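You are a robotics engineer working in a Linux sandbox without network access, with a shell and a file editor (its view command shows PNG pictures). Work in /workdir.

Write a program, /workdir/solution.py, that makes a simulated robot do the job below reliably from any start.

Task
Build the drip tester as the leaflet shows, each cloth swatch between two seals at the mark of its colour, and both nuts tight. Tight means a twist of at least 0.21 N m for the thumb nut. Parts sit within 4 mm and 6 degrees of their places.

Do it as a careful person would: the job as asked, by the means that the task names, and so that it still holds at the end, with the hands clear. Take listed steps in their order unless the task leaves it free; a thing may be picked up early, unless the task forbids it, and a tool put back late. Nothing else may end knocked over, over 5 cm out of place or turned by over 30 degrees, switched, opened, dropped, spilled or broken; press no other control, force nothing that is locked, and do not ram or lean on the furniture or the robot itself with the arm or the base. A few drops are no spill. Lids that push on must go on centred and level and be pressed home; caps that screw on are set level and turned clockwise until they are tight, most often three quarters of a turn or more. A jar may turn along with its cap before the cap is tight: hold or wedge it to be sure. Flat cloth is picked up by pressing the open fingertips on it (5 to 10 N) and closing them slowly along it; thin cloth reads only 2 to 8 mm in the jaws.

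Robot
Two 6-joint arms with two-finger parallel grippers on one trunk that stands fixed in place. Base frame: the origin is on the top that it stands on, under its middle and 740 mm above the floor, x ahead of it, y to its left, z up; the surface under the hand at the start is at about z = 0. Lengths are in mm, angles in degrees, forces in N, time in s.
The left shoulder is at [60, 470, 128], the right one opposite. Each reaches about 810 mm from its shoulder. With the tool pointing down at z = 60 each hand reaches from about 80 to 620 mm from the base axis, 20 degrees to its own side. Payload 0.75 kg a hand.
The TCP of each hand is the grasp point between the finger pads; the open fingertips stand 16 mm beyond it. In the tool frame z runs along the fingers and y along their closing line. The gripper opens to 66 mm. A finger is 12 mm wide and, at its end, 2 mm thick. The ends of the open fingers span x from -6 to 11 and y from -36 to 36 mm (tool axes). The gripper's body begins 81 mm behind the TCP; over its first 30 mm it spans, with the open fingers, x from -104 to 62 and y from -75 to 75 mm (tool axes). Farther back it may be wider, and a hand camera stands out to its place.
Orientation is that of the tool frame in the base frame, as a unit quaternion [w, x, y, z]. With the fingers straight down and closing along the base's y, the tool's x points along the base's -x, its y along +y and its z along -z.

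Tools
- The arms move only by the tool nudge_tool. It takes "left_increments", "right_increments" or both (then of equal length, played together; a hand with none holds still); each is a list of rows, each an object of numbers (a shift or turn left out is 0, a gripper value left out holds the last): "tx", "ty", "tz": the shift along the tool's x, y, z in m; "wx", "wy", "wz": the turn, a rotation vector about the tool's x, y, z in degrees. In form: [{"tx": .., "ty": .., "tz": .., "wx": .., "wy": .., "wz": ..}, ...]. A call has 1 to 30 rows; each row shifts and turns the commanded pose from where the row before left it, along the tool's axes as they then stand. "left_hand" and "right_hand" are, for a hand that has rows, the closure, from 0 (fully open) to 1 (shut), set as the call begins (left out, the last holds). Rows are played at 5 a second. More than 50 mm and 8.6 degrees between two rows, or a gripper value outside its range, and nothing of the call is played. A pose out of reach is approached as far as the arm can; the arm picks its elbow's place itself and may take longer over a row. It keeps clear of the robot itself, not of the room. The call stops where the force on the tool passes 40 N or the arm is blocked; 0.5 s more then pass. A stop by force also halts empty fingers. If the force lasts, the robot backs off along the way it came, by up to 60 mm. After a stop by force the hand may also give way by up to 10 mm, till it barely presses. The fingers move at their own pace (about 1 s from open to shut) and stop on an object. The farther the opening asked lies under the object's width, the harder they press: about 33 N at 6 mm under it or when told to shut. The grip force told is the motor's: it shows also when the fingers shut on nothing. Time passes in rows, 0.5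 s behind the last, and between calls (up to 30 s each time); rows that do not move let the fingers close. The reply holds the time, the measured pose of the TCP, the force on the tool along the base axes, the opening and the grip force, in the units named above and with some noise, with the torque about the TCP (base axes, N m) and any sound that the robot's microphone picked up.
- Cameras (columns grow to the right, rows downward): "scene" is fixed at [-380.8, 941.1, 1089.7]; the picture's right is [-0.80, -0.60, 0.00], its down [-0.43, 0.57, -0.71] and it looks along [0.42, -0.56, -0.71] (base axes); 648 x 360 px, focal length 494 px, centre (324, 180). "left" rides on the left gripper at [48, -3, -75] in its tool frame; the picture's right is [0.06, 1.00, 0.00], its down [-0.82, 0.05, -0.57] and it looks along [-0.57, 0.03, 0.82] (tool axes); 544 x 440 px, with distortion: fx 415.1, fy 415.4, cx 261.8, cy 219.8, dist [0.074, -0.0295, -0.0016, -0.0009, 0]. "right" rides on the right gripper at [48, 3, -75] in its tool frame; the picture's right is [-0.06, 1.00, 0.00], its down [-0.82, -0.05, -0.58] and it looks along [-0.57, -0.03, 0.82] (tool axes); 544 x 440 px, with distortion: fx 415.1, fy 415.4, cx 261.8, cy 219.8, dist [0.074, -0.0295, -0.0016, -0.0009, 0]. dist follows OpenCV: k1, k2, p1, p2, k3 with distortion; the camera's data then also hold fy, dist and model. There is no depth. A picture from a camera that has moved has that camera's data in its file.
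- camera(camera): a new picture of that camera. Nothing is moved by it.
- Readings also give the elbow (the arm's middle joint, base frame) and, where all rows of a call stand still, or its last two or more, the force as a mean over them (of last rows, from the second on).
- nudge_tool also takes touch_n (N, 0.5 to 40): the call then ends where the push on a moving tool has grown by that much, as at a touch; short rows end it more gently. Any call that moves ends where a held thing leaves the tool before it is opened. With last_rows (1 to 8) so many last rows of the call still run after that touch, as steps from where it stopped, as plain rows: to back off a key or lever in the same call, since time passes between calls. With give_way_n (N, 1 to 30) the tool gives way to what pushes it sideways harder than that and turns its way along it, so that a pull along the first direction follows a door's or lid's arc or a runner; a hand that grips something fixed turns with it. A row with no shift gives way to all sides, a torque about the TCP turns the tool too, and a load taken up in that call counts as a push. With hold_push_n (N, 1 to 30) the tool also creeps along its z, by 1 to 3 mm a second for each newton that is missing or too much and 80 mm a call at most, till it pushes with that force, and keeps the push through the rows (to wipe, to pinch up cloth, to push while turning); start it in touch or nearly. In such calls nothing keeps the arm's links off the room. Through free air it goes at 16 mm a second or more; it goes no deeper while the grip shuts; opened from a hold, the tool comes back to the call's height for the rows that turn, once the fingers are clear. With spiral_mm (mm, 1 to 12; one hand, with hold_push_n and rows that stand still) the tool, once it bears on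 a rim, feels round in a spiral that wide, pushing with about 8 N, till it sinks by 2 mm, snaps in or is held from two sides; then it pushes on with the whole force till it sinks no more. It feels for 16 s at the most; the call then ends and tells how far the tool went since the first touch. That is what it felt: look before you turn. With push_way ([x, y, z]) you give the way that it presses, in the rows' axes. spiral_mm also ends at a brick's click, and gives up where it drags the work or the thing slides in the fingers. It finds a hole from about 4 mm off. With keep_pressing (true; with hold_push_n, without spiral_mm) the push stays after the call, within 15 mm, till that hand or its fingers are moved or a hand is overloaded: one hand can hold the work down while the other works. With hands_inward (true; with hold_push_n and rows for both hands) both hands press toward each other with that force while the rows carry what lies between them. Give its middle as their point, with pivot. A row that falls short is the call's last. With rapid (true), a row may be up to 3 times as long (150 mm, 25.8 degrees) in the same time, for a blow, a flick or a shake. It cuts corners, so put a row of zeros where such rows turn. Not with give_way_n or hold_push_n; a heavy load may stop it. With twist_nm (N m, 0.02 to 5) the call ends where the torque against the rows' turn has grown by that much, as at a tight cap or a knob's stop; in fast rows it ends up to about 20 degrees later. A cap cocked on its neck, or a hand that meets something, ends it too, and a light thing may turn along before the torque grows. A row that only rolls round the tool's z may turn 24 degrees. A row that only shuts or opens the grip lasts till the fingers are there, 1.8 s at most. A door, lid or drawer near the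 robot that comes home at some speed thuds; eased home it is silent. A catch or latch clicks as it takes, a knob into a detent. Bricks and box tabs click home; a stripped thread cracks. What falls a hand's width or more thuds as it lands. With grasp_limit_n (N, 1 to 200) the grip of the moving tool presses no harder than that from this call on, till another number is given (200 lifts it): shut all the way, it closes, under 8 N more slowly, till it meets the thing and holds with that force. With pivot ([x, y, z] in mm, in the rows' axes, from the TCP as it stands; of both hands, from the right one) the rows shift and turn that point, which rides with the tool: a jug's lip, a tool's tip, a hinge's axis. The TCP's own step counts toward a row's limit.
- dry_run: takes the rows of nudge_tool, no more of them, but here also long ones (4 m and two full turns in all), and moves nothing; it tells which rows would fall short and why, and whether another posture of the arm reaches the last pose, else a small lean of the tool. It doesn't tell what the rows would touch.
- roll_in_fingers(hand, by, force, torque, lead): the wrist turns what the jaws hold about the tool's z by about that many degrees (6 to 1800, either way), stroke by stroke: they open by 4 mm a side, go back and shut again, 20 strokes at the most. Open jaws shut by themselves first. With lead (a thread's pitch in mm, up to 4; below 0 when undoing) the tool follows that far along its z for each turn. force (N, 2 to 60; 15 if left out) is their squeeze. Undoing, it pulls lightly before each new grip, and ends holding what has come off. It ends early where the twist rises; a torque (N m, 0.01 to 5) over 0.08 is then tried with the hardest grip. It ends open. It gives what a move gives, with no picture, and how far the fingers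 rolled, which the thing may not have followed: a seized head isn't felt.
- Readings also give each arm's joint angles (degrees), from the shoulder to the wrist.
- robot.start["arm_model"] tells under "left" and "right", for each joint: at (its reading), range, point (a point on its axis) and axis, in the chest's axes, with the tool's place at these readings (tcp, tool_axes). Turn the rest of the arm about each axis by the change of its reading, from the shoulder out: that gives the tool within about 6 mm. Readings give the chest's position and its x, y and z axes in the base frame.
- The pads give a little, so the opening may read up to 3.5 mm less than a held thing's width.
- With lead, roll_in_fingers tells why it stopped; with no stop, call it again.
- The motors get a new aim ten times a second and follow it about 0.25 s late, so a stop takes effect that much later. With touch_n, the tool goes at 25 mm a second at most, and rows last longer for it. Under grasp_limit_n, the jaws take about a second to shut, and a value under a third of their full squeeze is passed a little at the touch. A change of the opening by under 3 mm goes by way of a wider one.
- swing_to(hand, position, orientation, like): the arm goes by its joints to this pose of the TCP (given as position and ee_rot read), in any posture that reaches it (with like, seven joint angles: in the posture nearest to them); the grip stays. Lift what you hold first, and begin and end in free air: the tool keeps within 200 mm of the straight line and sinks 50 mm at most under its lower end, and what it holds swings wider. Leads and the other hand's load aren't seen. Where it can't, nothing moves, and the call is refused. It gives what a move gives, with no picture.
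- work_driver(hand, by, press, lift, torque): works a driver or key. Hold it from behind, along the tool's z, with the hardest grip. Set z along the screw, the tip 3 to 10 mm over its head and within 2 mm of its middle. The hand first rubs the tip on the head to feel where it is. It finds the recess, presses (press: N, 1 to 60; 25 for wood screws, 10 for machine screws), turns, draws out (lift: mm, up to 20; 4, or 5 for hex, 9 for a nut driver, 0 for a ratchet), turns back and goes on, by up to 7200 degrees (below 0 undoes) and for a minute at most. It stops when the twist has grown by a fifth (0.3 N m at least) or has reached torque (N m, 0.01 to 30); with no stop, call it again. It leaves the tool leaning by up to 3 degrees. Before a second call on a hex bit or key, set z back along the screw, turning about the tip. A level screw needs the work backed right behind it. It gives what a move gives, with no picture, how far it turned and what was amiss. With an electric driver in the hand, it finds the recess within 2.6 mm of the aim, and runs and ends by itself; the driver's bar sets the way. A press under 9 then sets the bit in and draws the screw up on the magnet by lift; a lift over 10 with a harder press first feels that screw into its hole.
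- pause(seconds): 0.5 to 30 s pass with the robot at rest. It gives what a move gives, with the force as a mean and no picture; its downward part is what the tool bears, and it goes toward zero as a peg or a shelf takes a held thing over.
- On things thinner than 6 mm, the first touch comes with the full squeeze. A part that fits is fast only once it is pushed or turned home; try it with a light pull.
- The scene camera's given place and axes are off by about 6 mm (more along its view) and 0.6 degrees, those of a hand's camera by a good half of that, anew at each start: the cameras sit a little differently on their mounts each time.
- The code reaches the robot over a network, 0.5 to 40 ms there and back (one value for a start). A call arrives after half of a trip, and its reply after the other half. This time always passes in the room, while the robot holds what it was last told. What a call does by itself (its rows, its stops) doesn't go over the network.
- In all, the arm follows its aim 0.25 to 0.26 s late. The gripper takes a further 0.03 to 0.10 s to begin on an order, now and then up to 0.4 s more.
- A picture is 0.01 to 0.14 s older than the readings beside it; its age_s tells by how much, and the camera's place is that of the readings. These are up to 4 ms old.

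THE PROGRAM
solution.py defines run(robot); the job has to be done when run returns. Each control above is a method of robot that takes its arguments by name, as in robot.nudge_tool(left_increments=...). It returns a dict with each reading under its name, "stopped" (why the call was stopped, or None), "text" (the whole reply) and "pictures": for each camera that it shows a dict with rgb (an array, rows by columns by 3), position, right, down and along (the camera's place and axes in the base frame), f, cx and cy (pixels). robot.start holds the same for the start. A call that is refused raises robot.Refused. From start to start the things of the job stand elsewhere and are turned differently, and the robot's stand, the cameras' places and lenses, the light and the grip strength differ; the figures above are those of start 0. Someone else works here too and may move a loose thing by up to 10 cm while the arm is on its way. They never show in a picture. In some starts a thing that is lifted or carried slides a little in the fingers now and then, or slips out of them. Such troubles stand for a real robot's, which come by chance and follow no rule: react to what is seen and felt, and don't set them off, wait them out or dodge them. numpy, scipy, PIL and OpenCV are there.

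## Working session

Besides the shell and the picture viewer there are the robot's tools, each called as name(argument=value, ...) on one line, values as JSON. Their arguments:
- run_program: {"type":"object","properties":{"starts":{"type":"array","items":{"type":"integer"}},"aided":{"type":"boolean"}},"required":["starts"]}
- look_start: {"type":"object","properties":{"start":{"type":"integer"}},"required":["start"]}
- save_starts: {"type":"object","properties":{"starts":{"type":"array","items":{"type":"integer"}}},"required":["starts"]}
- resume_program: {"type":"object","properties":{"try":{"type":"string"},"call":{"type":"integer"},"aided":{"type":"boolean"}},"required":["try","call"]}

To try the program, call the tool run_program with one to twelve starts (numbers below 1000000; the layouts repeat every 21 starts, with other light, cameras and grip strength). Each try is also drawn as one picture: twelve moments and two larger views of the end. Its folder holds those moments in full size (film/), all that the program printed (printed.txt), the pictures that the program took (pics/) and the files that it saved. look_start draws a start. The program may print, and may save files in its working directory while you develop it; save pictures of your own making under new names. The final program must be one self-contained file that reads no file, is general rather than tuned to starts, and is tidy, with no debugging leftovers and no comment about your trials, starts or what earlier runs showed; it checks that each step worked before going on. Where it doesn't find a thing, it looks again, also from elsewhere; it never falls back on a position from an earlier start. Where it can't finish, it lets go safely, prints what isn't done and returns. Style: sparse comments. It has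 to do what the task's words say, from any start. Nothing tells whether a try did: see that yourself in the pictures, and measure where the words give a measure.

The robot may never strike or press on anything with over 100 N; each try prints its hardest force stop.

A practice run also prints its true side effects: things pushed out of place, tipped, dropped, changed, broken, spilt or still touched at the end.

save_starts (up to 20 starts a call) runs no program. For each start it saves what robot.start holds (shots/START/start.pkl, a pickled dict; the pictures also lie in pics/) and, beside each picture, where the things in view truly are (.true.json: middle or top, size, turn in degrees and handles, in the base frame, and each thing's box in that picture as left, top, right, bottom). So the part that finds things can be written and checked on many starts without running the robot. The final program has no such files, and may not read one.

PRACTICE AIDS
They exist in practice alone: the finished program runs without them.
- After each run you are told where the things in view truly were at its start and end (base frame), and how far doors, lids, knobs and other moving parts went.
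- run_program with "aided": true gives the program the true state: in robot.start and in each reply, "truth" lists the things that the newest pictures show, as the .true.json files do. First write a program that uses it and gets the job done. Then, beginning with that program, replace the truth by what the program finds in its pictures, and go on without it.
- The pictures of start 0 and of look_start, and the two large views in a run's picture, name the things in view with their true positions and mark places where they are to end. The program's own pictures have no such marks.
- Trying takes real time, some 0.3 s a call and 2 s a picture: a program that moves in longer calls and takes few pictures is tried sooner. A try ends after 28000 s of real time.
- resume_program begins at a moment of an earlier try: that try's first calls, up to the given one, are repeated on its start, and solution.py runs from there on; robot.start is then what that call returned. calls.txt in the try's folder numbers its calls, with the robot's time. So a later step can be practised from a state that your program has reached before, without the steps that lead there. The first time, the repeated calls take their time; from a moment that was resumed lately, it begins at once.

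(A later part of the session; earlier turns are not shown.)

```bash
cd /workdir; cat src/e_world.py
```

```text
# ------------------------------------------------------------------- world

LEANS = (15, 35, 75)


def on_sight(eye, point, height):
    """Where the line from the eye through a point has this height."""
    return eye + (point - eye) * (eye[2] - height) / (eye[2] - point[2])


class World:
    """The things that have been seen so far."""

    def __init__(self):
        self.belief, self.things, self.spare, self.table = Belief(), [], None, None
        self.surveyed, self.wariness, self.failed = False, 0.0, []

    def all_of(self, kind):
        return [thing for thing in self.things if thing.kind is kind]

    def missing(self):
        return [kind for kind in KINDS if sum(not thing.lost for thing in self.all_of(kind)) < kind.count]

    def astray(self, kind):
        """Whether a part of this kind has gone from its place, and may now lie on its side."""
        return self.surveyed and kind.width > 0 and any(thing.lost for thing in self.all_of(kind))

    def fallen(self, kind):
        """Whether a part of this kind has gone that may now lie anyhow and on anything."""
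        return self.astray(kind) and any(thing.lost and thing.askew for thing in self.all_of(kind))

    def scene(self, view, first=None):
        shown = [first] * (first is not None) + [
            t for t in self.things if t is not first and (not t.root.lost or first and t.root is first.root)]
        return [(thing.kind.shape, thing.pose) for thing in shown] + view.arm.fingers() + FIXTURES + [(self.table, frame())]

    def edges(self, view, thing):
        """The edges that a thing shows, with those of all that is built on it, in its own frame."""
        pieces = []
        for member in [thing] + [t for t in self.things if t.root is thing and t is not thing]:
            points, tangents, sides = visible_edges(view, view.arm.camera, self.scene(view, member))
            relative = inv(thing.pose) @ member.pose
            pieces.append((apply(relative, points), tangents @ relative[:3, :3].T, sides))
        return [np.vstack(piece) for piece in zip(*pieces)]

    def insight(self, view, q, thing):
        """How much of a thing's outline, in its worst direction, the camera would see at these joint readings."""
        before, view.arm.q = view.arm.q, q
        _, tangents, sides = self.edges(view, thing)
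        view.arm.q = before
        level = tangents[DISTINCT[tuple(sides.T)], :2]
        return np.linalg.eigvalsh(level.T @ level)[0]

    def calibrate(self, arm, views):
        """Finds the table's colour and, from the fingers' outline, how the camera sits on its mount."""
        colours = np.vstack([view.image[::6, ::6].reshape(-1, 3) for view in views])
        warm = (colours[:, 1] > 70) & (colours[:, 0] > 1.12 * colours[:, 2])
        arm.table = table_colour(colours, np.median(colours[warm if warm.mean() > 0.2 else ...], axis=0))
        blend = copy.copy(views[0])
        blend.image = np.median([view.image for view in views], axis=0)
        blend.grade(arm.table)
        pieces = [line(*(FINGER_OUTLINE[[k, k + 1]] + [0, views[0].width / 2, 0])[::side] * [1, side, 1], spacing)
                  for side in ENDS for k, spacing in ((0, 1.5), (2, 0.7), (3, 1.5))]
        points, tangents = (np.vstack(a) for a in zip(*pieces))
        edges = points, tangents, np.tile([MIRROR, BLACK], (len(points), 1))
        fingers = Thing(self.belief, None)
        fingers.put(arm, frame(), frame(), np.zeros(6))
        trials = []
        for depth in (0, -5, 5, -10, 10, -15, 15):
            self.belief.x[arm.mount] = [0, 0, depth, 0, 0, 0]
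            fit = Fit(blend, fingers)
            fit.slide(edges)
            fit.settle(edges)
            fit.settle(edges)
            trials.append((fit.agreement - 0.005 * abs(depth), fit, self.belief.x))
            fit.reject()
        _, fit, found = max(trials, key=lambda trial: trial[0])
        self.belief.x = found
        if fit.agreement > 0.5:
            fit.accept()
        else:
            self.belief.x[arm.mount] = 0

    def see(self, view, sought=()):
        """Brings the belief up to date with a picture, and looks for what is sought or missing."""
        arm = view.arm
        arm.q, arm.width = view.q, view.width
        arm.age()
        arm.table = (arm.table + table_colour(view.image[::6, ::6].reshape(-1, 3), arm.table)) / 2
        view.grade(arm.table)
        for thing in self.things:
            thing.agreement = None
            self.belief.loosen(thing.slot, self.freedom(thing) * (0.12 if thing is arm.held else 0.015 + 0.4 * (thing.kind is LEAFLET)))
        camera = arm.camera
        shown = {thing: view.shows(view.project(camera, apply(thing.pose, thing.kind.shape.cloud))).sum()
                 / norm(thing.pose[:3, 3] - camera[:3, 3]) for thing in self.things if not thing.root.lost}
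        for thing in sorted(shown, key=lambda t: (t is not arm.held, t.kind is LEAFLET, t.root is not t, -shown[t])):
            if shown[thing] and not thing.root.lost and norm(thing.pose[:3, 3] - camera[:3, 3]) < 650 + thing.kind.high[0]:
                self.track(view, thing)
                if thing.conviction < 25 and (thing.agreement or 0) > 0.6 and thing is not arm.held:
                    self.reconsider(view, thing)
        self.discover(view, [kind for kind in KINDS if kind in sought or kind in self.missing()])
        view.suits = None

    def freedom(self, thing):
        """How far a thing may have been knocked, along and about the axes of its anchor."""
        turn = 0 if thing.kind.round else 1
        if isinstance(thing.parent, Hand):
            return np.array([4, 0.7, 4, 1.5, 8, 2])
        if thing.parent:
            return np.array([2, 2, 1.5, 1.5, 1.5, turn])
        if thing.askew or thing.kind is FUNNEL:
            return np.array([6, 6, 3, 5, 5, 6])
        return np.array([6, 6, 0, 0, 0, 3 * turn])

    def match(self, view, thing, edges):
        fit = Fit(view, thing, alone=thing.kind is LEAFLET)
        before = view.project(view.arm.camera, apply(thing.pose, edges[0]))
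        fit.slide(edges)
        fit.settle(edges)
        if np.abs(view.project(view.arm.camera, apply(thing.pose, edges[0])) - before).max() > 5:
            fit.settle(self.edges(view, thing))
        return fit

    def track(self, view, thing):
        """Fits a thing where it is believed to be; only a clearly better fit may move it farther."""
        edges = self.edges(view, thing)
        if DISTINCT[tuple(edges[2].T)].sum() < 8:
            return
        fit = self.match(view, thing, edges)
        tight = fit.agreement if fit.count >= 8 and fit.surprise() < 5 else 0
        if tight >= 0.85:
            return fit.accept()
        found, cov = self.belief.x, self.belief.cov.copy()
        large = not (thing.kind.round or thing.parent)
        for leeway in (1, 5) if large else (1,):
            fit.reject()
            self.belief.loosen(thing.slot, self.freedom(thing) * leeway)
            loose = self.match(view, thing, edges)
            telling = loose.count >= 50 and loose.agreement >= 0.75 and loose.vagueness() < 2 if large else loose.count >= 14
            if telling and loose.agreement >= max(0.6, tight + 0.12):
                return loose.accept()
        self.belief.x, self.belief.cov = found, cov
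        if tight >= 0.5:
            return fit.accept()
        fit.reject()
        thing.agreement = fit.agreement
        near = np.median(norm(apply(thing.pose, edges[0]) - view.arm.camera[:3, 3], axis=1)) < 500
        if not thing.parent and near and fit.agreement < 0.3 and (large or self.exposure(view, thing) > 0.3):
            thing.lost = bool(fit.count >= (60 if large else 20) or fit.count >= 14 and self.filling(view, thing) < 0.25)

    def reconsider(self, view, thing):
        """Turns a fallen thing end for end once the pictures, taken together, speak for that."""
        self.belief.loosen(thing.slot, self.freedom(thing) * [0.5, 0.5, 0, 0, 0, 0.5])
        trials = []
        for thing.offset in thing.both_ways:
            fit = self.match(view, thing, self.edges(view, thing))
            trials.append((fit, thing.offset, self.belief.x))
            fit.reject()
        conviction = thing.conviction + trials[0][0].evidence() - trials[1][0].evidence()
        fit, thing.offset, self.belief.x = trials[int(conviction < 0)]
        thing.conviction = abs(conviction)
        fit.accept()

    def unexplained(self, view):
        """The pixels that should show the bare table, and those that don't look as they should."""
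        camera, (width, height) = view.arm.camera, view.size
        pixels = np.mgrid[1.5:width:4, 1.5:height:4].T
        scene = self.scene(view)
        ranges, materials, owners = cast(scene, camera[:3, 3], view.rays(camera, pixels.reshape(-1, 2)))
        printed = np.array([shape is LEAFLET.shape for shape, _ in scene])[owners]
        expected = cv2.resize(np.where((ranges > 700) | printed, VAGUE, materials).reshape(pixels.shape[:2]).astype(np.uint8),
                              (width, height), interpolation=cv2.INTER_NEAREST)
        odd = (np.take_along_axis(view.suits, expected[None], 0)[0] < 128).astype(np.uint8)
        return (cv2.erode((expected == TABLE).astype(np.uint8), np.ones((5, 5))) > 0,
                cv2.morphologyEx(odd, cv2.MORPH_OPEN, np.ones((5, 5))) > 0)

    def discover(self, view, kinds):
        bare, odd = self.unexplained(view) if kinds else (None, None)
        for kind in kinds:
            while kind.round or kind in self.missing():
                where = bare | odd if self.fallen(kind) else bare
                if not any(self.adopt(view, kind, seeds, where) for seeds in self.candidates(view, kind, where)):
                    break
                bare, odd = self.unexplained(view)

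    def candidates(self, view, kind, where):
        """For each patch of the kind's colour, poses from which to start a fit."""
        eye, size, fallen = view.arm.camera[:3, 3], kind.high - kind.low, self.fallen(kind)
        patches = cv2.morphologyEx(((view.suits[kind.colour] > 128) & where).astype(np.uint8), cv2.MORPH_OPEN, np.ones((2, 2)))
        _, labels, stats, _ = cv2.connectedComponentsWithStats(cv2.morphologyEx(patches, cv2.MORPH_CLOSE, np.ones((3, 3))))
        by_table = cv2.dilate(view.suits[TABLE], np.ones((7, 7))) > 200

        def dropped(mask, height):
            return view.dropped(np.argwhere(mask)[:, ::-1], height)

        for label in 1 + np.argsort(-stats[1:, cv2.CC_STAT_AREA])[:8]:
            if stats[label, cv2.CC_STAT_AREA] < 25:
                break
            patch = labels == label
            level = kind.middle(0) if kind.round else 7 * (kind is not LEAFLET)
            middle = dropped(patch, level).mean(0)
            area = stats[label, cv2.CC_STAT_AREA] * (norm(middle - eye) / view.lens[0, 0])**2
            if area < 0.15 * min(size[0] * size[1], 40000) or area > (4 + 4 * fallen) * size[0] * max(size[1:]):
                continue
            if kind.round:
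                yield self.round_seeds(view, kind, middle)
            else:
                yield [seed for floor in ((0, 10, 25, 50, 80, 110) if fallen else (0,)) for seed in self.straight_seeds(
                    kind, on_sight(eye, middle, level + floor), dropped(patch & by_table, level + floor), floor)]

    def floors(self, view, kind, middle, rise):
        """The heights of the surfaces that may bear a thing whose middle, `rise` above them, is seen at `middle`."""
        heights, above = np.arange(4, 280, 4), 1e5 * UP
        rays = (on_sight(view.arm.camera[:3, 3], middle, heights[:, None, None] + rise)
                + circle(0, 0, 0.4 * kind.width, 0)[0][::3] - above)
        scene = [(thing.kind.shape, thing.pose) for thing in self.things if not thing.root.lost and not isinstance(thing.parent, Hand)]
        rays /= norm(rays, axis=2, keepdims=True)
        tops = (above[2] + rays[..., 2] * cast(scene, above, rays.reshape(-1, 3))[0].reshape(rays.shape[:2])).max(1)
        return list(tops[np.abs(tops - heights) <= 2])

    def round_seeds(self, view, kind, middle):
        seeds, fallen = [], self.fallen(kind)
        rests = kind.rests if self.astray(kind) else kind.rests[:kind is FUNNEL]
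        for tipped in (0, *rests, *LEANS * fallen):
            sideways, rise, sigma = 0 < tipped < 180, kind.middle(tipped), 5 + 0.15 * kind.height
            others = self.floors(view, kind, middle, rise) if fallen else [SEAL.height] * (kind is FUNNEL and not tipped)
            for floor in [0, *others]:
                free = 1 if floor or tipped in LEANS or kind is FUNNEL else 0.1 * bool(tipped)
                place = on_sight(view.arm.camera[:3, 3], middle, floor + rise) - rise * UP
                sigmas = [sigma, sigma, 2.5 * free, (2 + 3 * fallen) * free, (4 + 3 * fallen) * free, 10 * sideways]
                seeds += [(frame(place, rot_z(yaw)), kind.resting(tipped), sigmas)
                          for yaw in range(0, 360, 20 if tipped > 45 else 60)[:None if sideways else 1]]
        return seeds

    def straight_seeds(self, kind, middle, rim, floor):
        """Lays a long side of the kind along the straightest stretches of the patch's rim."""
        seeds = []
        for _ in range(2):
            if len(rim) < 20:
                break
            normals = np.array([rot_z(angle)[1] for angle in range(0, 180, 2)])
            levels = ((rim - middle) @ normals.T / 4).round()
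            tallies = [np.unique(column, return_counts=True) for column in levels.T]
            best = np.argmax([counts.max() for _, counts in tallies])
            on_line = np.abs(levels[:, best] - tallies[best][0][tallies[best][1].argmax()]) < 1.5
            inward = normals[best] * np.sign((middle - rim[on_line].mean(0)) @ normals[best])
            along = rim[on_line] @ np.cross(inward, UP)
            centre = (rim[on_line][along.argmin()] + rim[on_line][along.argmax()]) / 2 - kind.low[1] * inward
            sigma = max(2 * kind.high[0] - np.ptp(along), 0) / 5 + 5
            sigmas = [sigma, 5, 10, 8, 6, 3] if floor else [sigma, 5, 0, 0, 0, 3]
            seeds += [(frame([*centre[:2], floor], rot_z(heading(inward) - 90 + flip)), frame(), sigmas)
                      for flip in ((0, 180) if kind is BASE else (0,))]
            rim = rim[~on_line]
        return seeds

    def adopt(self, view, kind, seeds, where):
        """Takes the best of the seeds for a thing of this kind, if the picture bears it out."""
        if not seeds:
            return False
        lost = [thing for thing in self.all_of(kind) if thing.lost]
        self.spare = self.spare or Thing(self.belief, kind)
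        thing = min(lost, key=lambda t: norm(t.pose[:3, 3] - seeds[0][0][:3, 3])) if lost else self.spare
        thing.kind = kind
        before = self.belief.x.copy(), self.belief.cov.copy(), thing.anchor, thing.offset
        trials = []
        for anchor, offset, sigmas in seeds:
            thing.put(None, anchor, offset, np.multiply(sigmas, [1, 1, 0, 0, 0, 0]))
            trials.append((self.slid(view, thing), thing.hinge, offset, sigmas))
        fits, families = [], collections.Counter()
        for score, anchor, offset, sigmas in sorted(trials, key=lambda trial: -trial[0] - 0.1 * (trial[3][2] < 1)):
            family = round(tipping(offset)), round(anchor[2, 3])
            if score > 0.3 and families[family] < 3 - self.fallen(kind) and families.total() < 3 + 9 * self.astray(kind):
                families[family] += 1
                thing.put(None, anchor, offset, np.maximum(sigmas, [15, 15, 0, 0, 0, 0]))
                fit = self.settled(view, thing)
                if self.convincing(view, fit, where):
                    merit = fit.agreement + 0.1 * (sigmas[2] < 1) + fit.evidence() / 200 * kind.round
                    fits.append((merit, thing.hinge, offset, sigmas))
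        if fits:
            _, anchor, offset, sigmas = max(fits, key=lambda fit: fit[0])
            thing.put(None, anchor, offset, np.multiply(sigmas, [0, 0, 1, 1, 1, 4]) + [60, 60, 0, 0, 0, 0])
            thing.askew = thing.askew or bool(sigmas[2])
            thing.conviction = 0 if thing.askew and kind in TWO_FACED else np.inf
            self.settled(view, thing, alone=kind is LEAFLET).accept()
            if thing is self.spare:
                self.things.append(thing)
                self.spare = None
            return True
        self.belief.x, self.belief.cov, thing.anchor, thing.offset = before
        return False

    def slid(self, view, thing):
        edges = visible_edges(view, view.arm.camera, [(thing.kind.shape, thing.pose), (self.table, frame())], everywhere=True)
        return Fit(view, thing, alone=True).slide(edges)

    def settled(self, view, thing, alone=True):
        fit = Fit(view, thing, alone)
        if thing.kind.round or not alone:
            fit.unsettled = fit.spread * 1e-4
        for _ in range(1 + alone):
            fit.settle(self.edges(view, thing))
        return fit

    def convincing(self, view, fit, where):
        thing, kind, fallen = fit.thing, fit.thing.kind, self.fallen(fit.thing.kind)
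        if fit.agreement < (0.6 if fallen else 0.7) or fit.count < 12 or fit.vagueness() > 3.5:
            return False
        needed = 0.1 if kind is LEAFLET else 0.6 if kind.round and not self.astray(kind) else 0.35
        centre = apply(thing.pose, kind.shape.centre)
        crowded = not fallen and any(outside(other.kind.planes, apply(inv(other.pose), [centre]))[0] < -3
                                     for other in self.things if not other.lost and not other.parent)
        reach = min(norm(centre - shoulder) for shoulder in SHOULDER.values())
        placed = self.on_table(centre, 10 if fallen else 25) and (thing.pose[0, 1] > 0.8 if kind is LEAFLET else reach < 650)
        return (placed and not crowded and self.exposure(view, thing) > needed + self.wariness
                and self.filling(view, thing) > 0.5 + self.wariness and (not fallen or self.filling(view, thing, where) > 0.3))

    def exposure(self, view, thing):
        """The share of a thing's edges that is in the picture and not hidden by something else."""
        seen = visible_edges(view, view.arm.camera, self.scene(view, thing))[0]
        whole = visible_edges(view, view.arm.camera, [(thing.kind.shape, thing.pose), (self.table, frame())], everywhere=True)[0]
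        return len(seen) / max(len(whole), 1)

    def filling(self, view, thing, where=None):
        """How well the pixels that the thing covers have its colours; with `where`, only those in that mask count for it."""
        camera = view.arm.camera
        corners = np.clip(view.project(camera, apply(thing.pose, thing.kind.shape.cloud)), BORDER, view.size - BORDER)
        pixels = np.stack(np.meshgrid(*np.linspace(corners.min(0), corners.max(0), 24).T), -1).reshape(-1, 2).astype(int)
        _, materials, owners = cast(self.scene(view, thing), camera[:3, 3], view.rays(camera, pixels))
        own = (owners == 0) & (materials != MIRROR)
        counted = own if where is None else own & where[pixels[:, 1], pixels[:, 0]]
        return view.suit(materials[counted], pixels[counted]).sum() / max(own.sum(), 1)

    def on_table(self, points, margin):
        return outside(self.table.prisms[0][0], np.atleast_2d(points) * [1, 1, 0] - 100 * UP).max() < -margin

    def survey(self, views):
        """Finds the table's outline, then what is on it."""
        corners = []
        for view in views:
            view.arm.q = view.q
            view.grade(view.arm.table)
            bare = cv2.erode((view.suits[TABLE] > 240).astype(np.uint8), np.ones((5, 5)))
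            _, labels, stats, _ = cv2.connectedComponentsWithStats(bare)
            pixels = np.argwhere((bare > 0) & (stats[labels, cv2.CC_STAT_AREA] > 8000))[::7, ::-1]
            spots = view.dropped(pixels, 0)
            corners.append(spots[norm(spots - view.arm.camera[:3, 3], axis=1) < 700])
            view.suits = None
        outline = cv2.boxPoints(cv2.minAreaRect(np.vstack(corners)[:, :2].astype(np.float32)))
        self.table = convex(np.array([[x, y, z] for x, y in outline for z in (-200, -0.05)]), TABLE)
        for self.wariness, order in ((0.2, 1), (0.1, -1), (0.0, 1)):
            for view in views[::order]:
                self.see(view, KINDS)
                for thing in self.things:
                    thing.credit += 0 if thing.agreement is None else thing.agreement - 0.65
                self.things = [thing for thing in self.things if thing.credit > -1.5]
        found = sorted((thing for thing in self.things if not thing.lost), key=lambda thing: -thing.credit)
        self.things = [thing for kind in KINDS for thing in [t for t in found if t.kind is kind][:kind.count]]
        self.surveyed = True
```

```bash
cd /workdir; cat src/f_arm.py src/g_plan.py
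```

```text
# --------------------------------------------------------------------- arm

class Trouble(Exception):
    """A step did not work."""


class Defeat(Exception):
    """The job can't be finished."""


class Arm(Hand):
    """Moves a hand to true poses in spite of the give and the friction in its joints.

    A joint comes to rest short of its aim by its sag and its play; both are learnt from move to move.
    """

    SAG = np.array([0, 0.17, 0.2, 0, 0, 0])
    PLAY = np.array([0.3, 0.55, 0.5, 0.12, 0.12, 0.25])
    DRIFT = np.array([[0.04, 0.3, 0.35, 0.03, 0.1, 0.03], [0.05, 0.08, 0.08, 0.02, 0.02, 0.03]]).T
    SCATTER = np.array([0.08, 0.09, 0.09, 0.2, 0.2, 0.25])

    def __init__(self, robot, belief, name):
        super().__init__(belief, name)
        self.robot, self.stopped, self.verdicts = robot, None, {}
        self.lag, self.lag_cov = np.c_[np.zeros(6), self.PLAY], np.zeros((6, 2, 2))
        self.doubt_lag(1.5)
        self.read(robot.start)
        self.forget_aim()

    def read(self, reply):
        w, x, y, z = reply[f"{self.name}_ee_rot"]
        q = inverse(self.name, frame(reply[f"{self.name}_position"], Rotation.from_quat([x, y, z, w]).as_matrix()))
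        told = np.delete(reply[f"{self.name}_joint angles"], 2)
        self.q = q if q is not None and np.abs(q - told).max() < 1 else told
        self.width, self.force = reply[f"{self.name}_grip_width"], np.array(reply[f"{self.name}_force"])
        self.stopped = reply.get("stopped") or ("out of reach" if "out of reach" in reply.get("text", "") else None)

    def aim_for(self, q, way=0):
        return q - self.SAG * gravity(self.name, q) + self.lag[:, 0] + way * self.lag[:, 1]

    def doubt_lag(self, share):
        self.lag_cov += (share * self.DRIFT[..., None])**2 * np.eye(2)

    def learn_lag(self, way, scatter):
        rates = np.c_[np.ones(6), way] * np.abs(way)[:, None]
        shared = np.einsum("jab,jb->ja", self.lag_cov, rates)
        gain = shared / ((shared * rates).sum(1) + scatter**2)[:, None]
        self.lag = self.lag + gain * np.clip(self.aim - self.aim_for(self.q, way), -0.8, 0.8)[:, None]
        self.lag[:, 1] = np.clip(self.lag[:, 1], 0.3 * self.PLAY, 1.8 * self.PLAY)
        self.lag_cov = self.lag_cov - gain[:, :, None] * shared[:, None]

    def forget_aim(self):
        self.aim, self.aim_known = self.aim_for(self.q), False

    def renew_aim(self):
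        """After a stop the robot's own aim is unknown; a swing to where the hand is sets it."""
        aim = self.aim_for(self.q)
        pose = forward(self.name, aim)
        x, y, z, w = Rotation.from_matrix(pose[:3, :3]).as_quat()
        try:
            self.read(self.robot.swing_to(hand=self.name, position=pose[:3, 3].tolist(), orientation=[w, x, y, z],
                                          like=np.insert(aim, 2, 0).tolist()))
        except self.robot.Refused:
            return
        self.aim, self.aim_known = aim, not self.stopped

    def rows(self, steps):
        return {f"{self.name}_increments": [dict(zip(("tx", "ty", "tz", "wx", "wy", "wz"), step.tolist()))
                                            for step in steps * np.repeat([1e-3, 1], 3)]}

    def steps_through(self, aims):
        poses = [forward(self.name, q) for q in [self.aim, *aims]]
        return np.array([step_between(a, b) for a, b in zip(poses, poses[1:])])

    def allowed(self, pose):
        """Whether the robot lets the hand come this close to its own body."""
        inward = min((SHOULDER[self.name] - pose[:3, 3]) * [1, 1, 0], -pose[:3, 3] * [1, 1, 0], key=norm)
        if norm(inward) > 225:
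            return True
        key = (*(pose[:3, 3] / 6).round(), *(pose[:3, :3].ravel() * 12).round())
        if key not in self.verdicts:
            low = self.joints_for(shifted(pose, 4 * inward / norm(inward) - 2 * UP))
            if low is None:
                return False
            aims = [*np.linspace(self.aim, low - [0, 10, 0, 0, 0, 0], 5)[1:], self.aim_for(low)]
            self.verdicts[key] = "5 (row" not in self.robot.dry_run(**self.rows(self.steps_through(aims)))["text"]
        return self.verdicts[key]

    def send(self, steps, **options):
        for first in range(0, len(steps), 30):
            try:
                self.read(self.robot.nudge_tool(**self.rows(steps[first:first + 30]), **options))
            except self.robot.Refused as refusal:
                self.stopped = str(refusal)
            if self.stopped:
                return self.forget_aim()

    def steer(self, aims, **options):
        steps, self.aim = self.steps_through(aims), aims[-1]
        self.send(steps, **options)
        if np.abs(self.aim - self.q).max() > 6:
            self.forget_aim()
        if self.held and not self.grips(self.held.kind):
            raise Trouble(f"the {self.held.kind.name} slipped out of the fingers")
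        if self.stopped:
            raise Trouble(f"the {self.name} arm was stopped: {self.stopped}")

    def follow(self, path, stride=45.0, touching=False, **options):
        """Goes through these joint readings, and eases into the last."""

        def between(start, end):
            poses = [forward(self.name, q) for q in np.linspace(start, end, 5)]
            steps = np.array([step_between(a, b) for a, b in zip(poses, poses[1:])])
            count = 4 * max(norm(steps[:, :3], axis=1).max() / stride, norm(steps[:, 3:], axis=1).max() / 7.8)
            return list(np.linspace(start, end, int(count) + 2)[1:])

        aims, at, way, before = [self.aim], self.q, np.zeros(6), self.q
        for goal in path:
            moving = np.abs(goal - at) > 0.04
            way = np.where(moving, np.sign(goal - at), way)
            start, end = (np.where(moving, self.aim_for(q, way), aims[-1]) for q in (at, goal))
            if len(aims) == 1 and np.abs(start - self.aim)[:3].max() > 0.3:
                aims += between(self.aim, start)
            aims += between(aims[-1], end)
            at = goal
        if norm(aims[-1] - aims[-2]) > 1.5:
            aims[-1:] = [aims[-2] + share * (aims[-1] - aims[-2]) for share in (0.6, 0.9, 1)]
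        self.steer(aims[1:], **options)
        self.doubt_lag(0.1 + min(norm(at - before) / 40, 1))
        if self.aim_known and not touching:
            self.learn_lag(way, self.SCATTER * (1 + stride / 30 + 2 * ~moving))

    def straight(self, pose, stride=12.0, touching=False):
        start = self.pose
        count = int(norm(pose[:3, 3] - start[:3, 3]) / 30) + 1
        path = [self.joints_for(stepped(start, k / count * step_between(start, pose))) for k in range(1, count + 1)]
        if any(goal is None for goal in path):
            raise Trouble("out of reach")
        self.follow(path, stride, touching)

    def roll(self, to, rate, width, **options):
        """Sets the jaws, then turns the last joint; tells whether the twist ended the turn."""
        by = SIDE[self.name] * (to - self.aim[5])
        count = int(abs(by) / rate) + 1
        self.aim = np.r_[self.aim[:5], to]
        self.send(np.outer([0] * 3 + [by / count] * count, np.eye(6)[5]), **self.closure(width), **options)
        if self.stopped and "torque" not in self.stopped:
            raise Trouble(f"the {self.name} arm was stopped: {self.stopped}")
        return bool(self.stopped)

    def relax(self):
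        """Stops pressing on whatever the hand touches."""
        self.steer([self.aim_for(self.q)])

    def miss(self, pose, point):
        """How far a point of the tool must still shift, and the tool turn, in base axes."""
        now = self.pose
        return np.r_[apply(pose, point) - apply(now, point), rotvec(pose[:3, :3] @ now[:3, :3].T)]

    def settle(self, pose, point, tolerances, tries=3):
        for _ in range(tries):
            if norm(self.miss(pose, point) / tolerances) < 1:
                break
            self.straight(pose, stride=5)

    def closure(self, width):
        return {f"{self.name}_hand": float(np.clip(1 - width / (OPEN + 0.6), 0, 1) * (width < OPEN))}

    def jaws(self, width):
        self.send(np.zeros((1, 6)), **self.closure(width))
        self.doubt_lag(0.5)

    def grips(self, kind):
        return -5 < self.width - kind.width < 2.5

    @property
    def load(self):
        """The kind of the held thing and its pose in the tool frame, or None."""
        return self.held and (self.held.kind, inv(self.pose) @ self.held.pose)

    def picture(self):
        return View(self.robot.camera(camera=self.name)["pictures"][self.name], self)

# ---------------------------------------------------------------- planning

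def box(x, y, z):
    return np.array(list(itertools.product(x, y, z)), float)


FINGER_CORNERS = np.vstack([box((-4, 10), (0, 3), [16]), box((-16, 21), (0, 20), [-25]), box((-24, 30), (0, 24), (-55, -78))])
BODY_CORNERS = [box((-28, 30), (-76, 76), (-125, -78)), box((20, 66), (-14, 14), (-94, -68)),
                box((-106, -28), (-24, 24), (-148, -100)), box((-36, 36), (-36, 36), (-235, -125))]
FINGER_PLANES, BODY_PLANES = hull(FINGER_CORNERS), [hull(corners) for corners in BODY_CORNERS]
PAD = np.array([2.0, 0, 10])
HOVER, LIFT = 30.0, 25.0


def grasp(kind, tilt, poses):
    """A thing's pose in the tool frame when it is held at this tilt, with the fingertips clear of what it rests on."""
    relative = frame(PAD * [kind is not NUT, 1, 1]) @ inv(tool_pose(kind.grip * UP, 0, tilt))
    for pose in poses:
        up = rot_y(-np.copysign(tipping(pose), tilt)) @ UP
        gap = (apply(inv(relative), [[-6, 0, 16], [10, 0, 16]]) @ up).min() - (kind.shape.points @ up).min()
        relative = relative @ frame(min(0, gap - 1.2) * up)
    return relative


def backed(pose, by):
    return pose @ frame(-by * UP)


def overlap(kind, relative):
    """How far the tool must back off for the fingertips to be clear of the thing."""
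    return 16 - apply(relative, kind.shape.points[np.abs(kind.shape.points[:, 0]) < 30])[:, 2].min()


def shadow_gap(kind, pose, points):
    """The least gap between a thing and these points, as seen from above."""
    sides = ConvexHull(apply(pose, kind.shape.points)[:, :2]).equations
    points = points[norm(points[:, :2] - pose[:2, 3], axis=1) < 260]
    return (sides[:, :2] @ points[:, :2].T + sides[:, 2:]).max(0).min(initial=200)


class Room:
    """Points on everything that a hand has to keep clear of."""

    def __init__(self, world, without=()):
        placed = [(t.kind.shape, t.pose) for t in world.things if t not in without and not isinstance(t.parent, Hand)]
        self.cloud = np.vstack([apply(pose, shape.cloud) for shape, pose in placed + FIXTURES])
        self.failed, self.turns = world.failed, {}

    def bad_record(self, pose):
        """How often a step has failed with the hand in much this pose."""
        return sum(norm(step_between(pose, other) / np.repeat([25, 14], 3)) < 1 for other in self.failed)

    def clearance(self, arm, pose, q, width, load=None):
        """The least gap to the fingers, the rest of the arm or a load, given as (kind, pose in the tool frame)."""
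        tips = apply(pose, np.vstack([FINGER_CORNERS + [0, width / 2, 0], FINGER_CORNERS * [1, -1, 1] - [0, width / 2, 0]]))
        lowest = tips[:, 2].min()
        local = (self.cloud - pose[:3, 3]) @ pose[:3, :3]
        near = norm(local + 90 * UP, axis=1) < 260
        gaps = [lowest + 30 * (lowest > 0), apply(pose, np.vstack(BODY_CORNERS))[:, 2].min() - 7]
        if near.any():
            gaps += [outside(planes, local[near]).min() - 5 for planes in BODY_PLANES]
            beside = local[near & (self.cloud[:, 2] > lowest - 0.6 - 30 * (load is not None))]
            if len(beside):
                gaps.append(outside(FINGER_PLANES, np.c_[beside[:, 0], np.abs(beside[:, 1]) - width / 2, beside[:, 2]]).min())
            if load:
                gaps += [outside(load[0].planes, apply(inv(load[1]), local[near])).min(),
                         apply(pose @ load[1], load[0].shape.points)[:, 2].min()]
        elbow, wrist = chain(arm.name, q)[2][2:4]
        high = self.cloud[(self.cloud[:, 2] > 100) & (norm(self.cloud[:, :2] - SHOULDER[arm.name][:2], axis=1) > 110)]
        shares = np.clip((high - elbow) @ (wrist - elbow) / FOREARM**2, 0, 1)
        return min(*gaps, norm(high - elbow - np.outer(shares, wrist - elbow), axis=1).min() - 45)

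    def admits(self, arm, pose, gap):
        q = arm.joints_for(pose)
        return strain(q) is not None and self.clearance(arm, pose, q, arm.width, arm.load) > gap and arm.allowed(pose)

    def gap_around(self, kind, pose, above=-1.0):
        return shadow_gap(kind, pose, self.cloud[self.cloud[:, 2] > above])


def strain(q):
    """How awkward a posture is; None if it can't be had with room to spare."""
    if q is None or q[2] < 32 or np.any(q < JOINT_MIN + 8) or np.any(q > JOINT_MAX - 6) or q[4] < 12:
        return None
    return max(0, 55 - q[2]) / 15 + (q[3] / 60)**2 + (q[5] / 130)**2 + max(0, 30 - q[4]) / 15


def best_turn(arm, room, kind, relative, pose, rise, width):
    """The cheapest way (cost, turn about the thing's axis) for the hand to hold a thing at `pose`.

    The hand has to back off from there, and to lift the thing by `rise`.
    """
    key = (arm, rise, width, *relative.round(2).ravel(), *pose.round(2).ravel())
    if key in room.turns:
        return room.turns[key]
    ways, away = [], overlap(kind, relative) + HOVER
    for turn in np.arange(0, 360, 15 if kind.round else 180) + heading(pose[2]) * kind.round * (tipping(pose) > 5):
        tool = pose @ frame(rotation=rot_z(turn)) @ inv(relative)
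        if abs(tool[2, 1]) > 0.2 or tool[2, 2] > 0.05:
            continue
        poses = [tool, shifted(tool, rise * UP), backed(tool, away), shifted(tool, rise / 2 * UP), backed(tool, away / 2)]
        joints = [arm.joints_for(p) for p in poses[:3]]
        strains = [strain(q) for q in joints]
        if None not in strains:
            cost = max(strains) + 10 * abs(tool[2, 1]) + 1.5 * room.bad_record(tool)
            ways.append((cost, turn, poses, joints + joints[:2]))
    best = (np.inf, None)
    for cost, turn, poses, joints in sorted(ways, key=lambda way: way[0]):
        if cost >= best[0]:
            break
        gap = np.inf
        for p, q in zip(poses, joints):
            gap = min(gap, room.clearance(arm, p, q, width))
            if gap < 0.8:
                break
        else:
            cost += max(0, 12 / (gap + 1) - 1)
            if cost < best[0] and arm.allowed(poses[0]) and arm.allowed(poses[2]):
                best = (cost, turn)
    room.turns[key] = best
    return best


def seat_turn(arm, room, seat):
    return best_turn(arm, room, *arm.load, seat.pose, seat.depth + LIFT, arm.held.kind.width + 5)


def fouls_gripper(kind, relative):
    return min(outside(planes, apply(relative, kind.shape.cloud)).min() for planes in BODY_PLANES) < 5


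Transfer = collections.namedtuple("Transfer", "cost arm relative turn", defaults=(np.inf, None, None, None))


def cheapest(ways):
    return min(ways, key=lambda way: way[0])


def best_transfer(arms, room, kind, start, seat):
    """The cheapest way to take a thing from the pose `start` to a seat in one go."""
    best = Transfer()
    if kind.height < 10 and room.gap_around(kind, start, above=kind.height + 2) < 1:
        return best
    tilts, ends = list(enumerate(kind.tilts)), [start]
    if seat.support is None or seat.support.kind is BLOCK:
        ends.append(seat.pose)
        leans = {tilt: max(abs(abs(tilt) - tipping(pose)) for pose in ends) for tilt in range(-175, 180, 5)}
        tilts = sorted((abs(lean - 8) / 12 + (tilt < 0), tilt) for tilt, lean in leans.items()
                       if lean < 62 and (tilt % 10 == 0 or min(leans.values()) > 30))
    for penalty, tilt in tilts:
        relative = grasp(kind, tilt, ends)
        for arm in arms if penalty < best.cost and not fouls_gripper(kind, relative) else ():
            cost, turn = best_turn(arm, room, kind, relative, start, LIFT, kind.opening)
            if cost + penalty < best.cost:
                cost += penalty + best_turn(arm, room, kind, relative, seat.pose, seat.depth + LIFT, kind.width + 5)[0]
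                best = cheapest([best, Transfer(cost, arm, relative, turn)])
    return best


def route(arm, room, goal):
    """Joint readings that lead to `goal` over everything: up, across and down."""
    load, ends = arm.load, (arm.q, goal)
    far = norm(arm.pose_at(goal)[:2, 3] - arm.pose[:2, 3]) > 90
    hang = arm.pose[2, 3] - apply(arm.held.pose, load[0].shape.points)[:, 2].min() if load else 16

    def gap(q):
        return room.clearance(arm, arm.pose_at(q), q, arm.width, load)

    def slack(a, b, margin, floor):
        """0 or more where the way from a to b keeps the margin, -1 where it nearly touches; gives up at `floor`."""
        least = np.inf
        for q in np.linspace(a, b, int(np.abs(b - a) @ [9, 9, 7, 3, 3, 2] / 25) + 2):
            least = min(least, (gap(q) - margin) / max(margin - 3, 6))
            if least <= floor:
                break
        return least

    margins = [min(22, gap(q) - 3) for q in ends]

    @functools.cache
    def raised(end, height, pull, swing):
        """A posture above one of the ends, and the slack of the way between the two."""
        pose = arm.pose_at(ends[end])
        outward = (pose[:3, 3] - SHOULDER[arm.name]) * [1, 1, 0]
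        shares = np.linspace(min(pull, 1 - 230 / norm(outward)), 0.6, 12)
        found = (arm.joints_for(shifted(pose, max(0, height - pose[2, 3]) * UP - share * outward)) for share in shares)
        q = next((q for q in found if strain(q) is not None), ends[end]) + swing * np.eye(6)[0]
        return q, slack(ends[end], q, margins[end], -1)

    detours = list(itertools.product((0, 0.2, 0.4), (0, -10, 10)))
    ways = sorted(itertools.product(150 * far + hang + np.arange(0, 250, 50), detours, detours),
                  key=lambda way: way[0] + sum(500 * pull + 20 * abs(swing) for pull, swing in way[1:]))
    best, path = -1, None
    for height, first, last in ways:
        (up, leaving), (over, arriving) = raised(0, height, *first), raised(1, height, *last)
        if min(leaving, arriving) > best:
            least = min(leaving, arriving, slack(up, over, 22 if far else max(*margins, 8), best))
            if least > best:
                best, path = least + 0.1, [up, over, goal]
            if best >= 0:
                break
    if path is None:
        raise Trouble("no free way")
    return path
```

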